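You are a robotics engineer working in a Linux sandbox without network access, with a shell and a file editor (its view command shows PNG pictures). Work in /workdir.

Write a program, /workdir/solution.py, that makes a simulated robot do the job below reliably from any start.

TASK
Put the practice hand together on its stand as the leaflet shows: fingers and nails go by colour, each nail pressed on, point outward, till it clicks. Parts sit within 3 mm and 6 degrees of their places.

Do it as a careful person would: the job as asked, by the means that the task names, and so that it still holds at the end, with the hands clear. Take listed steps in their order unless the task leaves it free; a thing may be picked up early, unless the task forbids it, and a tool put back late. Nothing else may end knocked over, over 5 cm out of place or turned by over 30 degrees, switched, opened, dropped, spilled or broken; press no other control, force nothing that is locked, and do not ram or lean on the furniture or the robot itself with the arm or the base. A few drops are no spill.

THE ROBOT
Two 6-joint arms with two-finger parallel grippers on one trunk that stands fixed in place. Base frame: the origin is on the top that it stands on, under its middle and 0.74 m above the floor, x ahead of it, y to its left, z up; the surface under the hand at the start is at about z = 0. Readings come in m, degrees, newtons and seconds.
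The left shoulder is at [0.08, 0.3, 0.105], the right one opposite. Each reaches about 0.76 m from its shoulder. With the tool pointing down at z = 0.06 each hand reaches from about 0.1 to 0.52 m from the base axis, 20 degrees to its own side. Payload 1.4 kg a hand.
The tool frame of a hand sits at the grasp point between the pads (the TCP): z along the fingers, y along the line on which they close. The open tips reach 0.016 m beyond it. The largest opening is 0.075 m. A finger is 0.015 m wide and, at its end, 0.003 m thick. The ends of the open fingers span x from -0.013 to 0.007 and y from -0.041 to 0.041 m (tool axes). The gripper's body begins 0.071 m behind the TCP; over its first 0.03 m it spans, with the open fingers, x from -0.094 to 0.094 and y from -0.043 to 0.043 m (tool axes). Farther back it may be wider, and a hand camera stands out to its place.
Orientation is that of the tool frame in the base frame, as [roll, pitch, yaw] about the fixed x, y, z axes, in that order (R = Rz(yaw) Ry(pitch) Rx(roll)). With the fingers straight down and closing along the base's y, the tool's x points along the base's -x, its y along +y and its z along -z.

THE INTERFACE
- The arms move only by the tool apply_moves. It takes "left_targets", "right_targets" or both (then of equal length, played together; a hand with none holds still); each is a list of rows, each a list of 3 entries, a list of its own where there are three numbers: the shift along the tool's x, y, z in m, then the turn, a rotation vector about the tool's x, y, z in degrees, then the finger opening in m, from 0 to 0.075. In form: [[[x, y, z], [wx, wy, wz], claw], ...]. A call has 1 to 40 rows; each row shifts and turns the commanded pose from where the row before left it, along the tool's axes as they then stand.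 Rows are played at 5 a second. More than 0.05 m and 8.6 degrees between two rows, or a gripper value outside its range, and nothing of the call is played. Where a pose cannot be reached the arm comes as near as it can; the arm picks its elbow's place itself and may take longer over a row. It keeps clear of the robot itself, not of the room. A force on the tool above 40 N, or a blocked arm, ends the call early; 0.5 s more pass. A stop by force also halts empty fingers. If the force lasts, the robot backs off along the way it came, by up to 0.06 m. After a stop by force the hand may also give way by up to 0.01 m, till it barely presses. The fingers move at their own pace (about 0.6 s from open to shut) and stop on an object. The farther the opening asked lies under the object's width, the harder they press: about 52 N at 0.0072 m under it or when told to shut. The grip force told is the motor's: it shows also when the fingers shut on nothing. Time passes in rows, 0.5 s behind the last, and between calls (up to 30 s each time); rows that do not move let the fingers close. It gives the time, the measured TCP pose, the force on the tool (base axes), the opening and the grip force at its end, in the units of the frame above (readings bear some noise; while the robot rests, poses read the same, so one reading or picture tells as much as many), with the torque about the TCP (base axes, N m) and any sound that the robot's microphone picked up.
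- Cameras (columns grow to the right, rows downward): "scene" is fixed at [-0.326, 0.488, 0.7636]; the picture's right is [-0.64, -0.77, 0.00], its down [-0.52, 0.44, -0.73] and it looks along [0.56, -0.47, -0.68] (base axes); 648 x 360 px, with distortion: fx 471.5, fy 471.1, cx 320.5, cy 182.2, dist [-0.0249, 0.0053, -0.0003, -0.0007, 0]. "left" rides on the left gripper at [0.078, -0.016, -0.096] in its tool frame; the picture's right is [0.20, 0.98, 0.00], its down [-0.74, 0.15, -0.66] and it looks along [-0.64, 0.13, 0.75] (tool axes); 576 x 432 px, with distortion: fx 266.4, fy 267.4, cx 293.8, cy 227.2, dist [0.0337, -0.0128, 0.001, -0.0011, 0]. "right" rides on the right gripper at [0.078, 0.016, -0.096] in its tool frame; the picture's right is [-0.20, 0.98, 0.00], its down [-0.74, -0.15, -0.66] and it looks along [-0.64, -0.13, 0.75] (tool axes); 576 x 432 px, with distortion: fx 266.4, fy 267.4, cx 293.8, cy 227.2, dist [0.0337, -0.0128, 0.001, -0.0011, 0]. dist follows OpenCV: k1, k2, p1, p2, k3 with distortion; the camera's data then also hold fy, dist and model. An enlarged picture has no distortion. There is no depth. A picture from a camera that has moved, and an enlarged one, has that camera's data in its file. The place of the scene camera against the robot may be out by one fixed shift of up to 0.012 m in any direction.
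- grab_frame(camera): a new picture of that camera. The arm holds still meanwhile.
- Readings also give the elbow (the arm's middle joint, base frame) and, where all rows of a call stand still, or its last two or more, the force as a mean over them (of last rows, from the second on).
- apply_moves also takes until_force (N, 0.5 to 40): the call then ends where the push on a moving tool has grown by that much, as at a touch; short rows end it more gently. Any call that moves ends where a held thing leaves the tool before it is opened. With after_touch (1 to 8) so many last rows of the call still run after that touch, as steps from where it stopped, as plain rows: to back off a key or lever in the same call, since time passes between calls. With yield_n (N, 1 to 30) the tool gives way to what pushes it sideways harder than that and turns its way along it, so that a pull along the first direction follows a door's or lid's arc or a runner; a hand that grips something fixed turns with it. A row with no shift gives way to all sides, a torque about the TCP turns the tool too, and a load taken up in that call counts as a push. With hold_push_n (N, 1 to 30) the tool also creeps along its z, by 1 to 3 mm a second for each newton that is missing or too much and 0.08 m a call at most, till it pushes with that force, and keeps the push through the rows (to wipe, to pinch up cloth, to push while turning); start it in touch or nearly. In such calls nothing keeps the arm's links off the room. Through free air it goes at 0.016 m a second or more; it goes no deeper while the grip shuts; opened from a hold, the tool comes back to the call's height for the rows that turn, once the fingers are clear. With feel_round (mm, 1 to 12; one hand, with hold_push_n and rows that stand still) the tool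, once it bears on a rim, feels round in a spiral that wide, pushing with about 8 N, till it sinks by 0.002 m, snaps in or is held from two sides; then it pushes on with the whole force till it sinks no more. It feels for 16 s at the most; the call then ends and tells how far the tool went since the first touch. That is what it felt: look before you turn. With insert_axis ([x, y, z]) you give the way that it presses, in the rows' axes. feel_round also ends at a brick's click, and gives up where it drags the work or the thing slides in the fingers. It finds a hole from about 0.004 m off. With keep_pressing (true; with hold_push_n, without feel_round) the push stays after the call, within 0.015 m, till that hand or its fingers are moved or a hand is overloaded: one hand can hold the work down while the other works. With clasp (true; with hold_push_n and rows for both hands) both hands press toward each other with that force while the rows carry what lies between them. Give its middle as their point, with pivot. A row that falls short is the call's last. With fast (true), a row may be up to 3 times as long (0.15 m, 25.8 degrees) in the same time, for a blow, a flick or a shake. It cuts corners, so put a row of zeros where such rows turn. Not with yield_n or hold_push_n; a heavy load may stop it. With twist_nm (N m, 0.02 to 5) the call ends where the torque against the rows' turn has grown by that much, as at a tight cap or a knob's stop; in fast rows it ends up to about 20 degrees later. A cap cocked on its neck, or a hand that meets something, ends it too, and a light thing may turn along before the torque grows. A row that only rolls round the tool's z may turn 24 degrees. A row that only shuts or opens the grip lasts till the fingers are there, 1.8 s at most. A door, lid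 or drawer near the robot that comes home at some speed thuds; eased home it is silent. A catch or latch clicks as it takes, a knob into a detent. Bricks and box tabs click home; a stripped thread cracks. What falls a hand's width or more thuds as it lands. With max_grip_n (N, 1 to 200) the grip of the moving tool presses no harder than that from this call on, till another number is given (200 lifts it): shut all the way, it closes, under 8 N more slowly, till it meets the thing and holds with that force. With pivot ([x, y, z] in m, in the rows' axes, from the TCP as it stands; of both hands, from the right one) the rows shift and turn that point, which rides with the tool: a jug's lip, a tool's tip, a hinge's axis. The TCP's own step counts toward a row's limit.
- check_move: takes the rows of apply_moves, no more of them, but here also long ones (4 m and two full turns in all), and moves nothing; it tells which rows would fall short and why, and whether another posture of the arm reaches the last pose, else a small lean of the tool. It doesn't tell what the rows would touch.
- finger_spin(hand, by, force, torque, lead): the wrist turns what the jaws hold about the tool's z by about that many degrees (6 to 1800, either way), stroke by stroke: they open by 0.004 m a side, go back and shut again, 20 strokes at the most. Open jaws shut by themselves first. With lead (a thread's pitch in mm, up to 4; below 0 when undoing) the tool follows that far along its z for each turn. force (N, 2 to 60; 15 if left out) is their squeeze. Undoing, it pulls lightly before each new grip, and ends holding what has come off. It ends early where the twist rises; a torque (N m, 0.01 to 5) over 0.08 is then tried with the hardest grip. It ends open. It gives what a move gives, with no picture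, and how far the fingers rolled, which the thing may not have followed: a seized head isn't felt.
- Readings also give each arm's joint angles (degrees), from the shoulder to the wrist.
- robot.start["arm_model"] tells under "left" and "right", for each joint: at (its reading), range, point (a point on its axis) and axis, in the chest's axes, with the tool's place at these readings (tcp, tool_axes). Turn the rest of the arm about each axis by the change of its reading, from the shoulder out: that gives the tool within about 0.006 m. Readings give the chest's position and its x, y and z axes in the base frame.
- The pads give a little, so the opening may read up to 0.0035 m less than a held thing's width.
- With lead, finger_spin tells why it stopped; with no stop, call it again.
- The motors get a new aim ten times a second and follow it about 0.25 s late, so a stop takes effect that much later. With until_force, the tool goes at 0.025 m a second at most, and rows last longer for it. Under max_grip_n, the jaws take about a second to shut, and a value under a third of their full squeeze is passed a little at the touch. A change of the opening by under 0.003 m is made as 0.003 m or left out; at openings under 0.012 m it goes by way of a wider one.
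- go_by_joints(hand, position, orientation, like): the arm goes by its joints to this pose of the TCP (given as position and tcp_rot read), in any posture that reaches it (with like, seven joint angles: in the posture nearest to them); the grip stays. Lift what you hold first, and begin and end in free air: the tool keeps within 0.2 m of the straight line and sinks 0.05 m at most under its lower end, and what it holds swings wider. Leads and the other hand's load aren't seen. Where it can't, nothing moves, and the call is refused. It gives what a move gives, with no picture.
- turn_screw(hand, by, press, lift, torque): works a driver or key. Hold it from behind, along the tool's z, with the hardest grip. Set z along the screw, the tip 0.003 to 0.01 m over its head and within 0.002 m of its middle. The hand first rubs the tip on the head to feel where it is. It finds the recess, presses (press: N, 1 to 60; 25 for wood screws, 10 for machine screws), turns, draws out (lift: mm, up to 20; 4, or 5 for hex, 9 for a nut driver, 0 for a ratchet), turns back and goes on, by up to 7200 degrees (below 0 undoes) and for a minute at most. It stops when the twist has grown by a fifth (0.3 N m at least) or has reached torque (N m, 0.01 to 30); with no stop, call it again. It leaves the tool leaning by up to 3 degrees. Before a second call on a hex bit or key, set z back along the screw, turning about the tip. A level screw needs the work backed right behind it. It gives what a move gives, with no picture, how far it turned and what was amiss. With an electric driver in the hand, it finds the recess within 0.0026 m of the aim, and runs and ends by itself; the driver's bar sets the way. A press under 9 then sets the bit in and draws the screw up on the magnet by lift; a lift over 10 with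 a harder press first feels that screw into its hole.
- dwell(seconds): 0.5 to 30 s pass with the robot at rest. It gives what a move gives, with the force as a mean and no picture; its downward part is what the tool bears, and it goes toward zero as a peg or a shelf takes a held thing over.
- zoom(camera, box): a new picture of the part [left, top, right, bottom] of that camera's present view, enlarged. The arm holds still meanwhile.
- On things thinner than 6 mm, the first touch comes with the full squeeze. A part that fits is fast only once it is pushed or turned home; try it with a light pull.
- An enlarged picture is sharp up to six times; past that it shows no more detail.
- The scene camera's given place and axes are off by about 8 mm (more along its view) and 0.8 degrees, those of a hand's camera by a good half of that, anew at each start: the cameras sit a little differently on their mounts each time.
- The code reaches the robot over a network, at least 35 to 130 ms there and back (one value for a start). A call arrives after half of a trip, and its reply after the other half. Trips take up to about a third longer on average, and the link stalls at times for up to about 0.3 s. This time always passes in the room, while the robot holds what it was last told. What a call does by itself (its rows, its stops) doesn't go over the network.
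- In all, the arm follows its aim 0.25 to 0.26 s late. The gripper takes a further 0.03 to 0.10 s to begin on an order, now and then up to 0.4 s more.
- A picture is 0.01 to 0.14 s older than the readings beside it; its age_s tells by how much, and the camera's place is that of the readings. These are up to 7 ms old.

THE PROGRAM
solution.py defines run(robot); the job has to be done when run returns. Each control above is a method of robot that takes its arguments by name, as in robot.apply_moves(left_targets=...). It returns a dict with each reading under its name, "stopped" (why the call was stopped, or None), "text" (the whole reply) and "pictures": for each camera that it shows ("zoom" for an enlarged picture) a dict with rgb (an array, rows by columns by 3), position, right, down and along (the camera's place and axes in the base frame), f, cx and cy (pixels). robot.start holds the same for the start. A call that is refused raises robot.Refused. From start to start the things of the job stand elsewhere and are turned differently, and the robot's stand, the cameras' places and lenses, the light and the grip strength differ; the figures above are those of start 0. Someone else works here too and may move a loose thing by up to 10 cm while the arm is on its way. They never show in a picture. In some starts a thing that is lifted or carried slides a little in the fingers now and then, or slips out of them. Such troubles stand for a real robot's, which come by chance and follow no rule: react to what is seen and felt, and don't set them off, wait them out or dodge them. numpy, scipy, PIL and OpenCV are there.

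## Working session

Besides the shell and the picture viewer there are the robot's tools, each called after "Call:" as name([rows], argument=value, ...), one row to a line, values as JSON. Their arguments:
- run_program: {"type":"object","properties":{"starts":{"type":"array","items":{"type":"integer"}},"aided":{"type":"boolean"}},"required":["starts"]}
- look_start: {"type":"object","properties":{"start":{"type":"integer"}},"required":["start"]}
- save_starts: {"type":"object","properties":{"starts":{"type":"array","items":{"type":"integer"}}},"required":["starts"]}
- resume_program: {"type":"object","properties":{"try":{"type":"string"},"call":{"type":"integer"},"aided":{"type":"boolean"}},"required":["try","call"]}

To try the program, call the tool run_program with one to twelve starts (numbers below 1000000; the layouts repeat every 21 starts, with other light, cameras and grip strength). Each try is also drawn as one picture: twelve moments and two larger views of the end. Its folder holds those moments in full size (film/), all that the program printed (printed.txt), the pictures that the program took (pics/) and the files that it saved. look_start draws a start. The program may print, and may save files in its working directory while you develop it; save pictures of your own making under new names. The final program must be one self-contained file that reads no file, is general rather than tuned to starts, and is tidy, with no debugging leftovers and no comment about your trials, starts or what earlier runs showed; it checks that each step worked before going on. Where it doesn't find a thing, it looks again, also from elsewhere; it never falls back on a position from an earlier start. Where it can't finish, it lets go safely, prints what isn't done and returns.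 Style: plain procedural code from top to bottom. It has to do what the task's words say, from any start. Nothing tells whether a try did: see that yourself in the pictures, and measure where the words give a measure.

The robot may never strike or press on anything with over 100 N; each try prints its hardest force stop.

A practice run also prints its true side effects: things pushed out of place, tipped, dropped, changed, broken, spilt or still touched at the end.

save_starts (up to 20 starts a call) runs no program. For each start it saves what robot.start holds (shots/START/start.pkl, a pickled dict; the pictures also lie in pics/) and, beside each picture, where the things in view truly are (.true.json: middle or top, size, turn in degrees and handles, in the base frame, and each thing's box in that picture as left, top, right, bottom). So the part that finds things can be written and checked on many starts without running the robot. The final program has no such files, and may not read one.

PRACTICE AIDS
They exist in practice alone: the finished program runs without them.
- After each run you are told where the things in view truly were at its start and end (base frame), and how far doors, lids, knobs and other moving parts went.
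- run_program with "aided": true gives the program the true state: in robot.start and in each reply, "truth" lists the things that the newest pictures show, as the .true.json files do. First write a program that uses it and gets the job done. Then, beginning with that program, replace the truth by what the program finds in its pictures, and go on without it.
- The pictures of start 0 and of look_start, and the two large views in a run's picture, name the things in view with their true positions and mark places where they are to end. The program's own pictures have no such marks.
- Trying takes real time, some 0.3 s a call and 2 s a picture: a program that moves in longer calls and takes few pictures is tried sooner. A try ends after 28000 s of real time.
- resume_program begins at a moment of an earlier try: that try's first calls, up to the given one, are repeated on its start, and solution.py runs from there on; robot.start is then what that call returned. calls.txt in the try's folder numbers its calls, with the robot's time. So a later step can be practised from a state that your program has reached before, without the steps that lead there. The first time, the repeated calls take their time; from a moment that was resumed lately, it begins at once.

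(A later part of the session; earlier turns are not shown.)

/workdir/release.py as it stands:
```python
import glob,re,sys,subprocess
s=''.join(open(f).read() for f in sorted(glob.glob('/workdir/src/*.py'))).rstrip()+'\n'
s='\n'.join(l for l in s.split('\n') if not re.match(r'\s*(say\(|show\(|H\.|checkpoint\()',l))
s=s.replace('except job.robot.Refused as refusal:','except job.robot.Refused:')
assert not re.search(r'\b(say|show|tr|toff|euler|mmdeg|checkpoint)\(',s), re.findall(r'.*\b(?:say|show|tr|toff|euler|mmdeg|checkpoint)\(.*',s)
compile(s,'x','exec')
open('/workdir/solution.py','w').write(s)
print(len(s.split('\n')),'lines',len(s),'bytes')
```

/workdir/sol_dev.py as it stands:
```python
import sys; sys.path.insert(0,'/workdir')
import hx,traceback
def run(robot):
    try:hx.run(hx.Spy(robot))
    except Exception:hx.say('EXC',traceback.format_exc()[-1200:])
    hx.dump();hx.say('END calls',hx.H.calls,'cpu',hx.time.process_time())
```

```bash
cd /workdir && cat src/50_seeing.py src/40_filter.py
```

```text
# ---------------------------------------------------------------- pictures

def picture_pose(picture):
    left, _, right = np.linalg.svd(np.array([picture["right"], picture["down"], picture["along"]]).T)
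    return frame(left @ right, picture["position"])


def take_view(job, camera, window=None):
    """An undistorted picture of a window of a camera's view, or of all of it."""
    window = [0, 0, *camera.size] if window is None else window
    reply = listen(job, job.robot.zoom(camera=camera.name, box=[int(round(edge)) for edge in window]))
    picture = reply["pictures"]["zoom"]
    if camera.hand:
        note_joints(job, camera.hand, read_joints(camera.hand, picture_pose(picture) @ inverse(camera.nominal)))
    image = cv2.GaussianBlur(picture["rgb"].astype(np.float32) / 255, (0, 0), 0.7)
    return Record(camera=camera, image=image, focal=picture["f"], centre=np.array([picture["cx"], picture["cy"]]),
                  size=np.array(image.shape[1::-1]), pose=place_of(camera))


def project(lens, points):
    """Pixels of points that are given in the frame of a camera or view."""
    return points[..., :2] / np.maximum(points[..., 2:], 1e-3) * lens.focal + lens.centre


def pixels_of(view, points):
    return project(view, carry(inverse(view.pose), points))


def within(lens, pixels, border=2):
    return ((pixels > border) & (pixels < lens.size - 1 - border)).all(-1)


def view_of(job, camera, points, margin):
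    """A picture enlarged on points in the base frame, with a margin in m round them."""
    seen = carry(inverse(place_of(camera)), points)
    pixels = np.clip(project(camera, seen), 0, camera.size)
    low, high = pixels.min(0), pixels.max(0)
    border = margin * camera.focal / max(seen[:, Z].mean(), 0.05)
    half = camera.size / 2 * np.clip(((high - low + 2 * border) / camera.size).max(), 1 / 6, 1)
    middle = np.clip((low + high) / 2, half, camera.size - half)
    return take_view(job, camera, [*(middle - half), *(middle + half)])


def sample(image, pixels):
    """An image's values at any array of pixel places."""
    flat = pixels.reshape(-1, 2).astype(np.float32)
    padded = np.pad(flat, ((0, -len(flat) % 1024), (0, 0))).reshape(-1, 1024, 2)
    values = cv2.remap(image, padded, None, cv2.INTER_LINEAR, borderMode=cv2.BORDER_REPLICATE)
    return values.reshape((-1,) + image.shape[2:])[:len(flat)].reshape(pixels.shape[:-1] + image.shape[2:])


def wide_view(job, camera, tiles):
    """All of a camera's view, put together from so many enlarged pictures a side."""
    view = Record(camera=camera, focal=camera.focal * tiles, centre=(camera.centre + 0.5) * tiles - 0.5,
                  size=camera.size.astype(int) * tiles)
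    view.image = np.zeros((*view.size[::-1], 3), np.float32)
    for corner in np.stack(combinations(range(tiles), range(tiles)), -1):
        window = np.clip(np.r_[corner - 0.03, corner + 1.03] / tiles, 0, 1) * np.tile(camera.size, 2)
        tile = take_view(job, camera, window)
        scale = view.focal / tile.focal
        cv2.warpAffine(tile.image, np.c_[scale * np.eye(2), view.centre - scale * tile.centre], view.size.tolist(),
                       view.image, cv2.INTER_LINEAR, cv2.BORDER_TRANSPARENT)
    view.pose = place_of(camera)
    return view


def solids_of(body):
    return jaw_solids(body.hand.opening) if body.kind == "jaws" else body.shape.solids


def in_sight(job, eye, points, ignored=(), margin=0.4 * MM):
    """Whether no known thing lies between an eye and each point, all in the base frame."""
    clear = np.ones(len(points), bool)
    for body in job.bodies:
        if body.kind == "camera" or body.pose is None or any(body is other for other in ignored):
            continue
        back = inverse(place_of(body))
        local_eye, local = carry(back, [eye])[0], carry(back, points)
        short = local + unit(local_eye - local) * (1.2 * MM + 3 * margin)
        for faces in solids_of(body):
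            clear &= ~hides(faces, local_eye, short, margin)
    return clear


# ---------------------------------------------------------------- fitting shapes to pictures

def hull_outline(view, pose, part):
    """Evenly spaced points round a mark's outline, in the body's frame, and their outward normals."""
    pixels = project(view, carry(pose, part.corners))
    order = cv2.convexHull(pixels.astype(np.float32), returnPoints=False)[:, 0]
    following = np.roll(order, -1)
    sides = pixels[following] - pixels[order]
    ends = np.cumsum(length(sides))
    places = (np.arange(part.count) + 0.5) / part.count * ends[-1]
    side = np.searchsorted(ends, places)
    share = 1 - (ends[side] - places) / np.maximum(length(sides[side]), 1e-9)
    depths = carry(pose, part.corners)[:, Z]
    near, far = depths[order[side]], depths[following[side]]
    share = (share * near / (share * near + (1 - share) * far))[:, None]
    points = part.corners[order[side]] * (1 - share) + part.corners[following[side]] * share
    kept = part.keep(points) if part.keep else np.ones(len(points), bool)
    return points[kept], unit(sides[side][kept, ::-1] * (1, -1))


def jaw_outline(view, pose, arm):
    counts = (5, 4, 4, 8, 2, 4, 7, 7)
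    points, ahead = [], []
    for side in (-1, 1):
        corners = JAW_OUTLINE * MM * (1, side, 1) + (0, side * arm.opening / 2, 0)
        face_shows = arm.opening > 0.03 and arm.opening / 2 - side * arm.camera.nominal[Y, 3] > 0.012
        for start, end, count in zip(corners, corners[1:], counts if face_shows else counts[:5]):
            points += [start + (end - start) * (k + 0.5) / count for k in range(count)]
            ahead += [unit(end - start) * 0.1 * MM] * count
    points = np.array(points)
    along = unit(project(view, carry(pose, points + ahead)) - project(view, carry(pose, points)))
    return points, along[:, ::-1] * (1, -1)


def outline(job, view, body, pose):
    """The points of a body's marks that should show in a view, with normal, tone and noise of each."""
    if body.kind == "jaws":
        points, normals = jaw_outline(view, pose, body.hand)
        tones, noise = np.zeros((len(points), 3)), np.full(len(points), 0.15 * MM)
        shows = np.ones(len(points), bool)
    else:
        parts = [hull_outline(view, pose, part) for part in body.shape.marks]
        counts = [len(part[0]) for part in parts]
        points, normals = (np.vstack(column) for column in zip(*parts))
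        tones = np.repeat([part.tone for part in body.shape.marks], counts, 0)
        noise = np.repeat([part.noise for part in body.shape.marks], counts)
        eye = inverse(pose)[:3, 3]
        shows = in_sight(job, view.pose[:3, 3], carry(view.pose @ pose, points), [body])
        for faces in body.shape.solids:
            shows &= ~hides(faces, eye, points + unit(eye - points) * MM, -0.5 * MM)
    seen = carry(pose, points)
    shows &= within(view, project(view, seen), 4) & (seen[:, Z] > 0.03)
    return Record(points=points[shows], normals=normals[shows], tones=tones[shows], noise=noise[shows],
                  glossy=body.kind == "nail" and body.hand is not None)


def find_edges(view, pixels, line, reach):
    """For each outline point, how far along its normal the best fitting edge lies, and its strength.

    A glossy rim mirrors the room, so there an edge of any tone counts for something.
    """
    stride = max(0.5, reach.max() / 24)
    offsets = np.arange(-reach.max() - 2 * stride, reach.max() + 2.5 * stride, stride)
    across = pixels[:, None] + offsets[:, None] * line.normals[:, None]
    along = line.normals[:, None, ::-1] * (1, -1)
    profiles = sum(sample(view.image, across + side * along) for side in (-1.5, 0, 1.5)) / 3
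    inner, outer, offsets = profiles[:, :-4], profiles[:, 4:], offsets[2:-2]
    ratio = np.log((inner + 0.04) / (outer + 0.04))
    match = (unit(ratio) * line.tones[:, None]).sum(-1)
    match = np.where(line.tones.any(-1)[:, None], np.clip(3 * match - 0.2, 0.3 * line.glossy, 1), 1)
    strength = length(np.sqrt(inner + 0.02) - np.sqrt(outer + 0.02)) * match
    favoured = strength * np.exp(-0.7 * (offsets / reach[:, None]) ** 2) * (np.abs(offsets) <= reach[:, None])
    best = np.clip(favoured.argmax(1), 1, len(offsets) - 2)
    before, peak, after = (strength[np.arange(len(best)), best + k] for k in (-1, 0, 1))
    fine = np.clip((before - after) / np.minimum(2 * (before - 2 * peak + after), -1e-6), -1, 1)
    return offsets[best] + stride * fine, peak


def pixel_slopes(view, pose, points):
    """Pixels of a body's points and their slopes by a nudge of its pose (points x 2 x 6)."""
    pixels = project(view, carry(nudged(pose, np.vstack([np.zeros(6), 1e-6 * np.eye(6)])), points))
    return pixels[0], np.moveaxis(pixels[1:] - pixels[0], 0, -1) / 1e-6


def best_offset(view, pixels, line, radius):
    """The shift in the picture, up to a radius, that lays an outline best on edges."""
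    stride = max(1.0, radius / 14)
    shifts = np.stack(combinations(*[np.arange(-radius, radius + stride, stride)] * 2), -1)
    image = np.log(cv2.GaussianBlur(view.image, (0, 0), stride) + 0.04)
    places, out = pixels + shifts[:, None], (1 + stride) * line.normals
    ratio = sample(image, places - out) - sample(image, places + out)
    steps = np.where(line.tones.any(-1), (ratio * line.tones).sum(-1), length(ratio))
    score = np.clip(steps, -0.1, 0.4).mean(1) * np.exp(-0.15 * (length(shifts) / radius) ** 2)
    return shifts[score.argmax()]


def fit_outline(job, view, body, expected, prior, start=None):
    """Fit a body's pose before the camera to the edges in a view, within what was expected."""
    pose, pull = expected if start is None else start, np.linalg.inv(prior)
    line = outline(job, view, body, pose)
    if len(line.points) < 12:
        return None
    if start is None:
        pixels, slopes = pixel_slopes(view, pose, line.points)
        middle = slopes.mean(0)
        scatter = middle @ prior @ middle.T
        offset = best_offset(view, pixels, line, np.clip(3.5 * np.sqrt(np.linalg.eigvalsh(scatter)[-1]), 4, 90))
        pose = nudged(pose, prior @ middle.T @ np.linalg.solve(scatter + np.eye(2), offset))
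    for reach in (2.5, 1.6, 1.0, 0.7, 0.5, 0.5):
        line = outline(job, view, body, pose)
        if len(line.points) < 12:
            return None
        scale = view.focal / carry(pose, line.points)[:, Z]
        noise = np.hypot(line.noise * scale, 0.4)
        pixels = project(view, carry(pose, line.points))
        offsets, strength = find_edges(view, pixels, line, np.maximum(reach * MM * scale, 3 * noise))
        targets = pixels + offsets[:, None] * line.normals
        trust = np.clip((strength - 0.015) / 0.05, 0, 1)
        for _ in range(3):
            pixels, slopes = pixel_slopes(view, pose, line.points)
            slopes = (slopes * line.normals[..., None]).sum(1)
            misses = ((targets - pixels) * line.normals).sum(1)
            weights = trust / (1 + (misses / (noise * 4 * reach)) ** 2) ** 2 / noise ** 2 / 4
            # A blurred edge may lie a little inside or outside the true one, all round alike.
            shared = weights @ slopes / (weights.sum() + (body.kind == "jaws") * 1e9 + 1 / 0.5 ** 2)
            information = (slopes - shared).T @ (weights[:, None] * slopes)
            urge = (slopes - shared).T @ (weights * misses)
            pose = nudged(pose, np.linalg.solve(information + pull, urge - pull @ step_between(expected, pose)))
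    away = step_between(expected, pose)
    information = information + 1e-4 * pull
    agree = (trust > 0.25) & (np.abs(misses) < 2.5 * noise)
    return Record(pose=pose, information=information, seen=nudged(pose, np.linalg.solve(information, pull @ away)),
                  surprise=np.sqrt(away @ pull @ away), match=agree.mean(), count=agree.sum(), middle=carry(pose, line.points).mean(0),
                  quality=np.mean(trust * np.exp(-0.5 * (misses / noise) ** 2)))


def tempered(fit):
    """A fit's information, with the errors that no number of edge points averages out."""
    sight = unit(fit.middle)
    errors = np.diag(spread(0.1, 0.1, 0.1, 0.25, 0.25, 0.25))
    errors[:, :3] += np.cross(errors[:, 3:], fit.pose[:3, 3] - fit.middle)
    errors = np.vstack([errors, np.r_[0.006 * length(fit.middle) * sight, 0, 0, 0]])
    return np.linalg.solve(np.eye(6) + fit.information @ errors.T @ errors, fit.information)


def observe(job, view, body, least_match=0.55):
    """Look for a body in a view where it is expected; if it is there, learn from it."""
    view.pose = place_of(view.camera)
    expected, _, prior = sighting(job, view.camera, body)
    fit = fit_outline(job, view, body, expected, prior)
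    if fit is None or fit.match < least_match or fit.surprise > 10 * fit.match:
        return False
    if fit.surprise > 4:
        loosen(job, body, (fit.surprise - 4) * (spread(1, 1, 1, 1, 1, 1) if body.hand else spread(1.5, 1.5, 0, 0, 0, 0.7)))
    learn(job, view.camera, body, fit.seen, tempered(fit))
    view.pose = place_of(view.camera)
    return True


def corners_of(body):
    return carry(place_of(body), body.shape.corners)


def doubt_of(job, camera, body):
    """How far off a body may be from where a camera expects it, in m."""
    return np.sqrt(np.trace(sighting(job, camera, body)[2][:2, :2]))


def marks_in_view(job, camera, body):
    view = Record(**{**vars(camera), "pose": place_of(camera)})
    return outline(job, view, body, inverse(view.pose) @ place_of(body))


def close_up(job, camera, body):
    """A picture of those marks of a body that should show."""
    marks = marks_in_view(job, camera, body).points
    points = carry(place_of(body), marks) if len(marks) >= 12 else corners_of(body)
    return view_of(job, camera, points, 5 * MM + 3 * doubt_of(job, camera, body))


def look_at(job, camera, body, **limits):
    return observe(job, close_up(job, camera, body), body, **limits)


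def calibrate_camera(job, arm):
    """Find where a hand's camera sits, from how its own jaws look at three openings."""
    window = np.array([0.26, 0.28, 0.76, 0.78]) * np.tile(arm.camera.size, 2)
    for opening in (0.02, 0.045, WIDE_OPEN):
        set_opening(job, arm, opening)
        view = take_view(job, arm.camera, window)
        expected, _, prior = sighting(job, arm.camera, arm.jaws)
        line = outline(job, view, arm.jaws, expected)
        span = np.linspace(-1, 1, 25) * np.clip(3 * np.sqrt(np.trace(prior[:3, :3]) / 3), 1.5 * MM, 16 * MM)
        trials = shift(*combinations(span, span, span)) @ expected
        image = cv2.GaussianBlur(np.sqrt(view.image.mean(2)), (0, 0), 2.5)
        pixels = project(view, carry(trials, line.points))
        steps = np.abs(sample(image, pixels + 4 * line.normals) - sample(image, pixels - 4 * line.normals))
        fit = fit_outline(job, view, arm.jaws, expected, prior, trials[np.minimum(steps, 0.15).sum(1).argmax()])
        if fit and fit.match > 0.6 and fit.surprise < 6:
            learn(job, arm.camera, arm.jaws, fit.seen, fit.information)


# ---------------------------------------------------------------- what is known, and how well

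def claim_slots(job, spreads):
    """Make room in the filter for more unknowns."""
    first = len(job.covariance)
    job.covariance = np.pad(job.covariance, (0, len(spreads)))
    slots = np.arange(first, first + len(spreads))
    job.covariance[slots, slots] = np.square(spreads)
    return slots


def new_body(job, name, kind, form=None, colour=None):
    """Something with a pose: in the base frame, or in the tool frame while a hand has it."""
    body = Record(name=name, kind=kind, shape=form, colour=colour, pose=None, hand=None, seen=False, likeness=0.0,
                  seated=False, pressed=False, clicked=False, nudges=0, parent=None, seat=None, slots=claim_slots(job, np.zeros(6)))
    job.bodies.append(body)
    return body


def spread(x, y, z, about_x, about_y, about_z):
    """Standard deviations of a pose, given in mm and degrees."""
    return np.array([x * MM, y * MM, z * MM, about_x * DEG, about_y * DEG, about_z * DEG])


def certainty(*deviations):
    """The information matrix for standard deviations of a pose in mm and degrees."""
    return np.diag(spread(*deviations) ** -2)


def assume(job, body, pose, spreads, hand=None):
    """Forget what was known of a body's pose and begin anew from a guess."""
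    body.pose, body.hand = pose, hand
    job.covariance[body.slots, :] = job.covariance[:, body.slots] = 0
    job.covariance[body.slots, body.slots] = np.square(spreads)


def loosen(job, body, spreads, about=None):
    """Allow that a body has shifted, and turned about its origin or about a point in its outer frame."""
    changes = np.diag(spreads)
    if about is not None:
        changes[:, :3] += np.cross(changes[:, 3:], body.pose[:3, 3] - about)
    job.covariance[np.ix_(body.slots, body.slots)] += changes.T @ changes


def place_of(body, changes=None):
    """A body's pose in the base frame, if need be for each row of changes to the unknowns."""
    pose = body.pose if changes is None else nudged(body.pose, changes[..., body.slots])
    if body.hand is None:
        return pose
    errors = None if changes is None else body.hand.errors + changes[..., body.hand.slots]
    return tool_pose(body.hand, errors) @ pose


def slopes_of(job, pose_for):
    """A pose that depends on the unknowns, and its slopes by them (6 x unknowns)."""
    poses = pose_for(np.vstack([np.zeros(len(job.covariance)), 1e-6 * np.eye(len(job.covariance))]))
    return poses[0], step_between(poses[0], poses[1:]).T / 1e-6


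def rebase(job, body, pose_for, spreads, hand=None):
    """Give a body a pose that follows from other unknowns, keeping the ties between them."""
    pose, slopes = slopes_of(job, pose_for)
    ties = slopes @ job.covariance
    job.covariance[body.slots, :] = ties
    job.covariance[:, body.slots] = ties.T
    job.covariance[np.ix_(body.slots, body.slots)] = ties @ slopes.T + np.diag(np.square(spreads))
    body.pose, body.hand = pose, hand


def attach(job, body, arm, spreads):
    rebase(job, body, lambda changes: inverse(place_of(arm.jaws, changes)) @ place_of(body, changes), spreads, arm)
    arm.load = body


def detach(job, arm, spreads):
    body, arm.load = arm.load, None
    body.seen = False
    if body.kind == "palm":
        body.shape = palm_shape()
    rebase(job, body, lambda changes: place_of(body, changes), spreads)


def sighting(job, camera, body):
    """A body's expected pose before a camera, with its slopes and covariance."""
    pose, slopes = slopes_of(job, lambda changes: inverse(place_of(camera, changes)) @ place_of(body, changes))
    return pose, slopes, slopes @ job.covariance @ slopes.T + 1e-12 * np.eye(6)


def apply_changes(job, changes):
    for arm in job.arms:
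        arm.errors = arm.errors + changes[arm.slots]
    for body in job.bodies:
        if body.pose is not None:
            body.pose = nudged(body.pose, changes[body.slots])


def learn(job, camera, body, seen, information):
    """Take in a body's pose before a camera, known with this information matrix."""
    total = np.zeros(len(job.covariance))
    for _ in range(3):
        expected, slopes, prior = sighting(job, camera, body)
        gain = job.covariance @ slopes.T @ np.linalg.solve(np.eye(6) + information @ prior, information)
        changes = gain @ (step_between(expected, seen) + slopes @ total) - total
        apply_changes(job, changes)
        total += changes
    job.covariance -= gain @ slopes @ job.covariance
    job.covariance = (job.covariance + job.covariance.T) / 2


def note_joints(job, arm, path):
    """Follow an arm along read joint angles; what was learnt of its slack fades as it moves."""
    path = np.vstack([arm.q, path])
    for turns in np.diff(path, axis=0):
        arm.play = np.clip(arm.play - turns / (0.15 * DEG), -1, 1)
    moved = np.maximum(np.abs(path - arm.q).max(0) - 0.06 * DEG, 0)
    kept = np.exp(-moved / (4 * DEG) - moved.sum() / (60 * DEG))
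    slots = arm.slots[6:12]
    arm.errors[6:12] *= kept
    job.covariance[slots, :] *= kept[:, None]
    job.covariance[:, slots] *= kept
    job.covariance[slots, slots] += (1 - kept ** 2) * SLACK_SPREAD ** 2
    job.covariance[arm.slots[:6], arm.slots[:6]] += (0.015 * DEG) ** 2 * moved.sum()
    arm.q = path[-1]
```

```bash
cd /workdir && python3 release.py && (python3 -m pyflakes solution.py 2>&1 | head) ; grep -n "glossy" solution.py; grep -n "Record(points" solution.py; cp solution.py cand_8.py; cp sol_dev.py solution.py; ls q3*.py; tail -30 q36.py
```

```text
2756 lines 136569 bytes
python3.13: No module named pyflakes
738:                  glossy=body.kind == "nail" and body.hand is not None)
744:    A glossy rim mirrors the room, so there an edge of any tone counts for something.
754:    match = np.where(line.tones.any(-1)[:, None], np.clip(3 * match - 0.2, 0.3 * line.glossy, 1), 1)
737:    return Record(points=points[shows], normals=normals[shows], tones=tones[shows], noise=noise[shows],
q3.py
q30.py
q31.py
q32.py
q33.py
q34.py
q35.py
q36.py
from hx import *
import glob
for s in (1066,526,532,1064):
    d='063_start%d'%s
    cks=sorted(glob.glob('runs/%s/ck*.pkl'%d),key=lambda f:int(f.split('ck')[-1][:-4]))
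    job=restore(None,cks[-1][5:])
    M=np.load('runs/%s/misses.npy'%d)
    print(s,[mmdeg(a.errors[12:]) for a in job.arms],len(M))
    big,miss,lead,band,start,goal,aim,q,t=M[:,0],M[:,1:7],M[:,7:13],M[:,13:19],M[:,19:25],M[:,25:31],M[:,31:37],M[:,37:43],M[:,43]
    # side guess: by swing sign near the stand is ambiguous, so print both
    for lo,hi in ((25,35),(35,42),(42,50),(50,65),(65,90),(90,140)):
        m=(q[:,2]>lo*DEG)&(q[:,2]<hi*DEG)&(q[:,1]>10*DEG)
        if m.sum():
            lag=(aim-q)[m]/DEG
            print(lo,hi,m.sum(),'mean',lag.mean(0).round(2).tolist(),'sd',lag.std(0).round(2).tolist(),'miss',np.sqrt((miss[m,:3]**2).mean(0))*1000)
```

```bash
cd /workdir && cat src/86_helping.py src/90_job.py src/95_run.py
```

```text
# ---------------------------------------------------------------- parts that lie badly

def tab_grasps():
    """Tool poses that take a nail that lies on its back by its tab, and what each costs."""
    turns, tilts, leans = combinations((-90, 90), np.arange(-27, 28, 9), (-8, 0, 8))
    tools = shift(0, TAB_MIDDLE * MM, -MM) @ spin(Y, np.pi) @ jaw_poses(turns * DEG, tilts * DEG, leans * DEG, 0.01)
    return tools, (tilts / 20) ** 2 + (leans / 16) ** 2


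def rolling_grasps(body):
    """Tool poses that take a finger from above that lies on its side or back, and what each costs.

    Without a tilt the tool can be leant farthest, to put the finger down more upright.
    """
    axis, grasps = shift(z=middle_of(body)[Z]), grasps_of(body)
    tools = axis @ spin(Y, np.arctan2(body.pose[Z, X], body.pose[Z, Z])) @ inverse(axis) @ grasps.tools
    return tools, 4 * grasps.costs + 8 * np.abs(grasps.tools[:, Z, X] + 0.1)


def meeting(job, plan, giver, taker):
    """Where a held nail can change hands, as low over the table as may be, and the grasp by which it is then taken."""
    def free(arm, tools, others):
        q = readings_for(arm, np.array([tools, tools @ shift(z=-STANDOFF)]))
        usable = joint_room(q).min(0) > 6 * DEG
        q, others = q[0, usable], np.broadcast_to(others, usable.shape + others.shape[-2:])[usable]
        usable[usable] = (clearance(plan.room, arm, q, 0.025, wide=True)[1] > 0.025) & (gap_to_arm(arm, q, others) > 0.01)
        return usable

    body, count, kept = giver.load, 60000, np.zeros((0, 4, 4))
    facing = (body.pose @ plan.grasps)[:, Z, Z]
    suits = (facing < np.cos(125 * DEG)) & (np.abs(plan.grasps[:, Z, Y]) < 0.01)
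    grasps, costs = plan.grasps[suits], plan.held[job.arms.index(taker)][suits] + 2 * facing[suits]
    for _ in range(5):
        places = job.random.uniform((0.2, -0.3, 0.06), (0.6, 0.3, 0.36), (count, 3))
        fresh = nudged(shift(*places.T), np.c_[0 * places, Rotation.random(count, random_state=job.random).as_rotvec()])
        varied = nudged(np.repeat(kept, 100, 0), job.random.normal(0, spread(20, 20, 20, 7, 7, 7), (100 * len(kept), 6)))
        poses = np.vstack([kept, varied, fresh])
        poses = poses[free(giver, poses @ inverse(body.pose), arm_balls(taker, taker.q)[0])]
        giving = arm_balls(giver, readings_for(giver, poses @ inverse(body.pose)))[0][:, None, :-3]
        totals = np.where(free(taker, poses[:, None] @ grasps, giving), costs + 25 * poses[:, None, Z, 3], np.inf)
        kept = poses[np.argsort(totals.min(1))[:20]]
    if not np.isfinite(totals).any():
        raise Setback("the hands cannot meet")
    pose, grasp = np.unravel_index(totals.argmin(), totals.shape)
    return poses[pose], grasps[grasp]


def hand_over(job, plan, giver):
    """Hand a nail that is held by its tab to the other arm, which takes it as usual."""
    body, taker = giver.load, other_arm(job, giver)
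    park(job, taker)
    pose, grasp = meeting(job, plan, giver, taker)
    travel(job, giver, readings_for(giver, pose @ inverse(body.pose)))
    check_load(job, giver)
    taker.grip = opening_for(HANDLING["nail"].width)
    travel(job, taker, readings_for(taker, place_of(body) @ grasp @ shift(z=-STANDOFF)))
    for back in (0.025, 0.001):
        expect(job, taker, body)
        glide(job, taker, place_of(body) @ grasp @ shift(z=-back), 0.006)
    look_at(job, taker.camera, body)
    home_in(job, taker, PAD, carry(place_of(body) @ grasp, [PAD])[0], 0.5 * MM)
    take_hold(job, taker, body, HANDLING["nail"].width)
    giver.load = None
    set_opening(job, giver, (TAB_WIDTH + 2.5) * MM)
    glide(job, giver, tool_pose(giver) @ shift(z=-STANDOFF), 0.006)
    check_load(job, taker)


PINCH_DROP = 0.013
DRAG_FORCE = 12


def pinch_sites(body):
    """Frames in a part, with y across two sides that face away from each other; its width, and the most slant, at each."""
    across, upright = spin(Z, np.pi / 2), spin(X, np.pi / 2)
    if body.kind == "palm":
        sites = [((x, y, 12), spin(Z, (angle + 90) * DEG), width, 55 if width < 10 else 35) for x, y, angle, width in PALM_PINCHES]
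    elif body.kind == "finger":
        sites = [((0, share * SLOT_PLACES[body.colour], 7.7), turn, width, 35)
                 for share in (0.5, 0.7) for turn, width in ((across, 17), (upright, 15.4))]
    else:
        sites = [((0, 0, 1.5), np.eye(4), 27.7, 35), ((0, -2.5, 1), across, 15.3, 25),
                 ((0, TAB_MIDDLE, -3), across, TAB_WIDTH, 20), ((0, TAB_MIDDLE, 0.3), upright, 12.2, 15)]
    frames = [shift(*np.array(place) * MM) @ turn @ spin(Z, half) for place, turn, _, _ in sites for half in (0, np.pi)]
    widths, limits = np.repeat([site[2:] for site in sites], 2, 0).T
    return np.array(frames), widths * MM, limits * DEG


def gap_to_part(body, points):
    """How far points lie outside a part, where the palm's sockets and their slots count as outside."""
    gaps = gap_to_solids(body.shape.solids, points)
    for colour in COLOURS if body.kind == "palm" else ():
        x, y, _ = np.moveaxis(carry(inverse(seat_on_palm(colour)), points), -1, 0)
        gaps = np.max([gaps, SOCKET_RADIUS * MM - np.hypot(x, y), np.minimum(SOCKET_MOUTH * MM / 2 - np.abs(x), y)], 0)
    return gaps


def pinch_merits(room, arm, body, tools, widths, openings, slants, limits):
    """The least of the margins by which pinches can be made, in mm or degrees; tools are in the part's frame."""
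    q = readings_for(arm, np.array([body.pose, raised(body.pose, PINCH_DROP)])[:, None, None] @ tools)
    merits = joint_room(q).min(0) / DEG - 100
    usable = merits > -100
    tools, openings = tools[usable], openings[usable]
    widths, slants, limits = (each[usable] for each in np.broadcast_arrays(widths, slants, limits))
    bites = carry(tools, PAD + np.multiply.outer(widths / 2 - 2.5 * MM, [(0, -1, 0), (0, 1, 0)]))
    openings = np.array([openings, widths / np.cos(slants) + 7 * MM])
    jaws = carry(tools, jaw_points(openings))
    higher_tip = np.max([carry(body.pose, jaw)[..., Z].min(-1) for jaw in np.split(jaws[0], 2, 1)], 0)
    margins = np.array([merits[usable] + 100, clearance(room, arm, q[0, usable], openings[0])[0] / MM + 1,
                        gap_to_part(body, jaws).min((0, 2)) / MM, 0.5 - gap_to_part(body, bites).max(-1) / MM,
                        (0.8 * corners_of(body)[:, Z].max() - higher_tip) / MM, (limits - slants) / (10 * DEG)])
    merits[usable] = -np.log(np.exp(-np.maximum(margins, -80)).sum(0))
    return merits


def best_pinch(job, room, arm, body):
    """Search every site for its best pinch, by keeping the better ones of many and varying them. Failed ones rank lower."""
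    sites, widths, limits = (each[:, None] for each in pinch_sites(body))
    low, high = np.array([(-10 * MM, -6 * MM, -0.8, -0.8, -np.pi, 7 * MM), (10 * MM, 6 * MM, 0.8, 0.8, np.pi, 16 * MM)])
    trials = job.random.uniform(low, high, (len(sites), 1500, 6))
    for share in np.geomspace(0.15, 0.01, 12):
        along, up, turns, leans, tilts, spare = np.moveaxis(trials, -1, 0)
        slants = np.hypot(turns, leans)
        openings = np.minimum(widths / np.cos(slants) + spare, WIDE_OPEN)
        tools = sites @ shift(along, 0, up) @ spin(Z, turns) @ spin(X, leans) @ spin(Y, tilts + np.pi) @ shift(*-PAD)
        merits = pinch_merits(room, arm, body, tools, widths, openings, slants, limits)
        ranks = merits - 1.5 * np.tanh(setbacks_near(arm, body.pose @ tools) / 3)
        kept = np.take_along_axis(trials, np.argsort(-ranks)[:, :12, None], 1)
        steps = job.random.normal(0, share, (len(sites), 240, 6)) * np.minimum(high - low, 1.2)
        trials = np.hstack([kept, np.clip(np.repeat(kept, 20, 1) + steps, low, high)])
    best = np.unravel_index(ranks.argmax(), ranks.shape)
    return Record(arm=arm, merit=merits[best], rank=ranks[best], site=sites[best[0], 0], grasp=tools[best], opening=openings[best])


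def slide_for(job, room, body):
    """The shift along a clear stretch of table that best begins a part's way to an arm; None if there is little to gain."""
    crowded = cv2.dilate(((room.heights > 0) | ~job.table).astype(np.uint8), disc(12 * MM / FINE)[1])
    crowded |= cv2.distanceTransform((room.heights < 0.04).astype(np.uint8), cv2.DIST_L2, 5) * FINE < 0.03
    places, place = map_points(COARSE), body.pose[:3, 3]
    tolls = crowded[cells_of(places[:, :, None] + carry(body.pose, body.shape.points) - place, FINE)].mean(-1)
    distances = np.min([length(places - arm.foot) for arm in job.arms], 0)
    near = 0.635 - 0.01 * sum(len(arm.failures) for arm in job.arms)
    to_go = 0.3 * np.maximum(distances, 0.5) + 1.5 * np.maximum(distances - near, 0) + 2 * tolls
    for _ in range(50):
        to_go = np.minimum(to_go, -grey_dilation(-to_go, structure=-0.2 * COARSE * np.sqrt(disc(1)[0])) + 0.1 * tolls)
    angles, spans = combinations(np.arange(0, 360, 5) * DEG, np.linspace(0, 0.16, 9))
    slides = spans[:, None] * np.c_[np.cos(angles), np.sin(angles), 0 * spans]
    swept = cells_of(place + np.multiply.outer(np.linspace(0.1, 1.1, 12), slides), COARSE)
    costs = to_go[cells_of(place + slides, COARSE)] + spans * (0.1 + 20 * tolls[swept].mean(0))
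    H.map = Record(crowded=crowded, to_go=to_go, gain=costs[0] - costs.min())
    return slides[costs.argmin()] if costs.min() < costs[0] - 0.004 else None


def drag(job, plan, palm, slide):
    """Slide the palm to a better place, with a corner of the shut jaws pressed into one of its holes."""
    count, room = 20000, survey_room(job)
    turns, leans, rolls = job.random.uniform((-np.pi, 0, -np.pi), (np.pi, 62 * DEG, np.pi), (count, 3)).T
    tools = spin(Z, turns) @ spin(X, leans) @ spin(Z, rolls) @ DOWN
    ends = carry(tools, jaw_points(0.0))
    ends = ends[np.arange(count), ends[..., Z].argmin(1)]
    tools = shift(0, job.random.choice(HOLES, count) * MM, (PALM_TOP - 2) * MM) @ shift(*-ends.T) @ tools
    along = shift(*np.outer(slide, (0, 0.5, 1)))[:, None] @ palm.pose @ tools
    costs = [strain(room, arm, palm, raised(along[0], 3 * MM), JOINT_RESERVE / 2, shut=True)
             + strain(plan.room, arm, palm, along[1:], JOINT_RESERVE / 2, shut=True).sum(0) for arm in job.arms]
    arm, tool = cheapest(job, costs + 4 * np.maximum(tools[:, Z, X], -0.5), tools)
    say('drag', arm.side, slide * 1000, euler(tool), tr(palm))
    reach_down(job, arm, palm, tool, 0.0, 6 * MM)
    start, palm.seen, job.stand.seen = tool_pose(arm), False, False
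    end, way = shift(*slide) @ start, unit(slide)
    for pull in (0, 2):
        push(job, arm, [start] * 2, TIP, pull * way - DRAG_FORCE * UP)
    say('pressed', tr(palm), spot_at(arm, TIP) * 1000)
    push(job, arm, line_between(start, end, 0.005), TIP, 3 * way - DRAG_FORCE * UP)
    say('dragged', tr(palm), spot_at(arm, TIP) * 1000)
    for pull in np.arange(4, 10):
        if (end - tool_pose(arm))[:3, 3] @ way > 8 * MM:
            push(job, arm, [end] * 2, TIP, pull * way - DRAG_FORCE * UP)
            say('pulled', pull, tr(palm), spot_at(arm, TIP) * 1000)
    push(job, arm, [tool_pose(arm)] * 2, TIP, 0 * UP)
    assume(job, palm, shift(*(tool_pose(arm) - start)[:2, 3]) @ palm.pose, spread(25, 25, 1, 1, 1, 15))
    rise(job, arm, 0.04)


def pinch(job, plan, body):
    """Pick up a part that no usual grasp reaches by any piece of it, just to put it down elsewhere."""
    best = max((best_pinch(job, plan.room, arm, body) for arm in job.arms), key=lambda each: each.rank)
    say('pinch', best.arm.side, 'merit %.1f opening %.0f' % (best.merit, best.opening * 1000), euler(best.grasp), carry(best.grasp, [PAD]) * 1000)
    doubtful = best.merit < 1.2 + len(best.arm.failures) / 2
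    slide = slide_for(job, plan.room, body) if body is job.palm and doubtful else None
    if slide is not None:
        drag(job, plan, body, slide)
        return
    if best.merit < -2.5:
        raise Setback(f"the {body.name} is out of reach")
    arm = best.arm
    reach_down(job, arm, body, best.grasp, best.opening, PINCH_DROP if body.kind == "palm" else 0)
    say('down', mmdeg(step_between(body.pose @ best.grasp, tool_pose(arm))), tr(body))
    if spot_at(arm, PAD)[Z] - carry(body.pose @ best.grasp, [PAD])[0, Z] > 4 * MM:
        raise Setback(f"the jaws stand on the {body.name}")
    shut_on(job, arm, body, 2 * MM, best.opening, 50 if body.kind == "palm" else 25)
    square_up(body, best.site)
    arm.misses = 50
    rise(job, arm, HANDLING[body.kind].rise)
    check_load(job, arm)
    say('lifted', tr(body), best.arm.opening * 1000)

# ---------------------------------------------------------------- the job

def new_camera(job, name):
    picture = job.robot.start["pictures"][name]
    camera = new_body(job, name, "camera")
    camera.focal, camera.centre = picture["f"], np.array([picture["cx"], picture["cy"]])
    camera.size = np.array(picture["rgb"].shape[1::-1], float)
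    camera.nominal, camera.gains, camera.brightness = picture_pose(picture), np.ones(3, np.float32), 0.55
    return camera


def add_arm(job, side, foot):
    start = job.robot.start
    read, base = read_pose(start, side), shift(*foot, SHOULDER_HEIGHT)
    opening = float(np.clip(start[side + "_opening"], 0, WIDE_OPEN))
    q = joints_for(base, read)
    arm = Record(side=side, foot=np.r_[foot, 0], base=base, q=q, aim=q, lead=USUAL_LEAD, band=FRICTION_BAND, adrift=True,
                 play=np.zeros(6), errors=np.r_[np.zeros(12), USUAL_FOOTING], opening=opening, grip=opening,
                 slots=claim_slots(job, np.r_[BIAS_SPREAD, SLACK_SPREAD, FOOTING_SPREAD]), angles=start[side + "_joint angles"],
                 load=None, width=0.0, gape=opening, misses=0, tried=None, failures=[])
    job.arms.append(arm)
    arm.jaws = new_body(job, side + " jaws", "jaws")
    assume(job, arm.jaws, np.eye(4), np.zeros(6), arm)
    learn(job, job.trunk, arm.jaws, read, certainty(2.5, 2.5, 2.5, np.inf, np.inf, np.inf))
    arm.camera = new_camera(job, side)
    arm.camera.nominal = inverse(read) @ arm.camera.nominal
    assume(job, arm.camera, arm.camera.nominal, spread(5, 5, 5, 0.4, 0.4, 0.4), arm)


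def new_job(robot):
    job = Record(robot=robot, covariance=np.zeros((0, 0)), bodies=[], arms=[], time=0.0, handled=0, ground=[],
                 random=np.random.default_rng(0))
    job.trunk = new_body(job, "trunk", "trunk", trunk_shape())
    job.trunk.pose = np.eye(4)
    add_arm(job, "left", (0.06, 0.3))
    add_arm(job, "right", (0.06, -0.3))
    job.scene = new_camera(job, "scene")
    assume(job, job.scene, job.scene.nominal, spread(10, 10, 10, 0.7, 0.7, 0.7))
    job.leaflet = new_body(job, "leaflet", "leaflet", leaflet_shape())
    job.stand = new_body(job, "stand", "stand", stand_shape())
    job.holder = new_body(job, "tip holder", "holder", holder_shape())
    job.palm = new_body(job, "palm", "palm", palm_shape())
    job.fingers = [new_body(job, colour + " finger", "finger", finger_shape(colour), colour) for colour in COLOURS]
    job.nails = [new_body(job, colour + " nail", "nail", nail_shape(colour), colour) for colour in COLOURS]
    job.palm.parent, job.palm.seat = job.stand, seat_on_stand()
    for finger, nail in zip(job.fingers, job.nails):
        finger.parent, finger.seat = job.palm, seat_on_palm(finger.colour)
        nail.parent, nail.seat = finger, seat_on_finger(nail.colour)
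    job.part, job.parts = job.palm, [job.palm] + job.fingers + job.nails
    job.things = [job.leaflet, job.stand, job.holder] + job.parts
    job.table = hull_map(np.array([arm.foot for arm in job.arms]), 0.03)
    map_free_space(job)
    return job


# ---------------------------------------------------------------- the steps

STEP_TIME = 1200
JOB_TIME = 6000


def advance(job, body):
    """Take the next step with a part. True once it is seen in its place; a nail is there from its click on."""
    if body.kind == "nail" and body.clicked and not body.hand:
        if not merged(job, body):
            body.parent.seen &= body.seen and in_seat(body)
            merge_nail(job, body, inverse(body.parent.pose) @ body.pose if body.parent.seen else body.seat)
        return True
    job.part = body
    for each in (body.parent, body):
        if not each.seen and not each.hand and not merged(job, each):
            find(job, each)
    if merged(job, body):
        if advance(job, body.parent):
            split_nail(job, body)
        return False
    offset, was_seated, body.seated = offset_of(body), body.seated, in_seat(body) and not body.hand
    say('advance', body.name, mmdeg(offset), 'seated', body.seated, 'clicked', body.clicked, tr(body))
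    if was_seated and not body.seated:
        body.seated, body.seen, body.parent.seen = True, False, False
    elif body.parent is not job.stand and not body.parent.seated:
        clear_away(job, body.hand) if body.hand else advance(job, body.parent)
    elif body.seated and body.kind == "nail":
        press_home(job, body)
    elif body.seated and offset[Z] < 3 * MM and (body is job.palm or abs(offset[5]) < (2 + body.nudges / 2) * DEG):
        return True
    elif not body.hand and caught(body) and (body.seated or body.nudges < 3):
        straighten(job, body)
    else:
        move(job, body)
    return False


def take_up(job, plan, body):
    """Pick up a part in the way that suits how it lies."""
    grasps, costs, width = plan.grasps, plan.held, HANDLING[body.kind].width
    if body.kind == "nail" and body.pose[Z, Z] < -0.5:
        (grasps, costs), width = tab_grasps(), TAB_WIDTH * MM
    elif body.kind == "finger" and body.pose[Z, Z] < 0.7:
        grasps, costs = rolling_grasps(body)
    costs = costs + np.array([strain(plan.room, arm, body, body.pose @ grasps) for arm in job.arms])
    if body.kind == "nail" and abs(body.pose[Z, X]) > 0.45 or not np.isfinite(costs).any():
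        pinch(job, plan, body)
    else:
        arm, grasp = cheapest(job, costs, grasps)
        say('pick', arm.side, euler(grasp), 'cost %.1f' % costs.min())
        pick(job, arm, body, grasp, width)


def move(job, body):
    plan = plan_for(job, body)
    if not body.hand:
        take_up(job, plan, body)
    if not body.hand:
        return
    if body.kind == "nail" and body.pose[Z, Z] > 0.5 and body.hand.width < 2 * TAB_WIDTH * MM and body.hand.misses < 3:
        body.hand.misses += 1
        hand_over(job, plan, body.hand)
    deliver(job, plan, body.hand)


def recover(job):
    """Free the hands from whatever they touch."""
    for arm in job.arms:
        if arm.load is not None and (arm.load.clicked or in_seat(arm.load)):
            let_go(job, arm)
        elif tool_pose(arm)[Z, 3] < 0.08:
            if arm.load is None and arm.grip == 0:
                set_opening(job, arm, arm.opening + 8 * MM)
            rise(job, arm, 0.03)


def persist(job, step, subject, tries):
    """Repeat a step until it reports that it is done, freeing the hands after each setback.

    A refused call, or a computation that has no solution, is a setback too.
    """
    troubled, end = False, job.time + STEP_TIME
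    for arm in job.arms:
        arm.failures = []
    for _ in range(tries):
        for arm in job.arms:
            arm.tried = None
        if job.time > end:
            break
        try:
            if troubled:
                troubled = False
                recover(job)
            if step(job, subject):
                return True
        except (Setback, job.robot.Refused, ValueError) as setback:
            print(f"Setback after {job.time:.0f} s: {setback}.")
            say('SETBACK', setback)
            troubled = True
            for arm in job.arms:
                arm.failures += [] if arm.tried is None else [arm.tried]
    return False


def wake(job, arm):
    """Draw an arm in without swinging it, find where its camera sits, and lift it above all that may stand about."""
    renew_aim(job, arm)
    pass_through(job, arm, [np.r_[arm.q[0], LOOKOUT[1:]]])
    calibrate_camera(job, arm)
    pass_through(job, arm, [np.r_[arm.q[0], PERCH[1:]], parking(job, arm)])
    return True


def take_stock(job, things):
    """Look about until all things have been glimpsed. The leaflet is the one that the arms must know of."""
    return any(all(body.pose is not None for body in things) for _ in search(job, None)) or job.leaflet.pose is not None


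def learn_arm(job, arm):
    """Learn an arm's errors by looking at the same things in several postures, first from afar."""
    landmarks = [body for body in [job.stand, job.palm] + job.fingers if body.pose is not None]
    nearest = sorted(landmarks, key=lambda body: abs(length(body.pose[:3, 3] - arm.foot) - 0.33))[:3]
    used = []
    park(job, other_arm(job, arm))
    for body, distance in zip(nearest + nearest, (0.33, 0.26, 0.22, 0.22, 0.22)):
        direction = take_vantage(job, arm, corners_of(body), distance, used)
        if direction is not None:
            used.append(direction)
            survey(job, wide_view(job, arm.camera, 1))
            look_at(job, arm.camera, body)
    return True


def check_hand(job, parts):
    """Look over the parts on the stand from two sides. What does not show in its place counts as unseen."""
    used, unseen = [], list(parts)
    for body in parts:
        loosen(job, body, spread(0.5, 0.5, 0.5, 0.5, 0.5, 1.5))
    for _ in range(2):
        camera = go_to_look(job, np.vstack([corners_of(body) for body in parts]), 0.22, used, 55 * DEG)
        for body in parts if camera else ():
            if look_at(job, camera, body):
                unseen = [each for each in unseen if each is not body]
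    for body in unseen:
        body.seen = False
    return True


def clear_away(job, arm):
    if arm.load is not None:
        plan = plan_for(job, arm.load)
        arm.misses = np.inf
        deliver(job, plan, arm)
    park(job, arm)
    return True


def assemble(job):
    """Put each part in its place in the leaflet's order. Returns those that are."""
    done = []
    for body in job.parts:
        if body is job.palm or any(body.parent is each for each in done):
            if persist(job, advance, body, 40 if job.time < JOB_TIME else 1):
                done.append(body)
                say('DONE', body.name, toff(body))
            else:
                say('FAILED', body.name, toff(body))
                for arm in job.arms:
                    persist(job, clear_away, arm, 3)
            checkpoint(job)
    return done


def run(robot):
    job, done = new_job(robot), []
    if all(persist(job, wake, arm, 3) for arm in job.arms) and persist(job, take_stock, job.things, 2):
        for arm in job.arms:
            persist(job, learn_arm, arm, 2)
        checkpoint(job)
        for _ in range(4):
            handled = job.handled
            done = assemble(job)
            if not done or job.handled == handled or job.time > JOB_TIME:
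                break
            persist(job, check_hand, [body for body in done if body.pose is not None], 2)
    for arm in job.arms:
        persist(job, clear_away, arm, 3)
    missing = [body.name for body in job.parts if not any(body is each for each in done)]
    print("Not in place: " + ", ".join(missing) + "." if missing else "The hand is together.")
```

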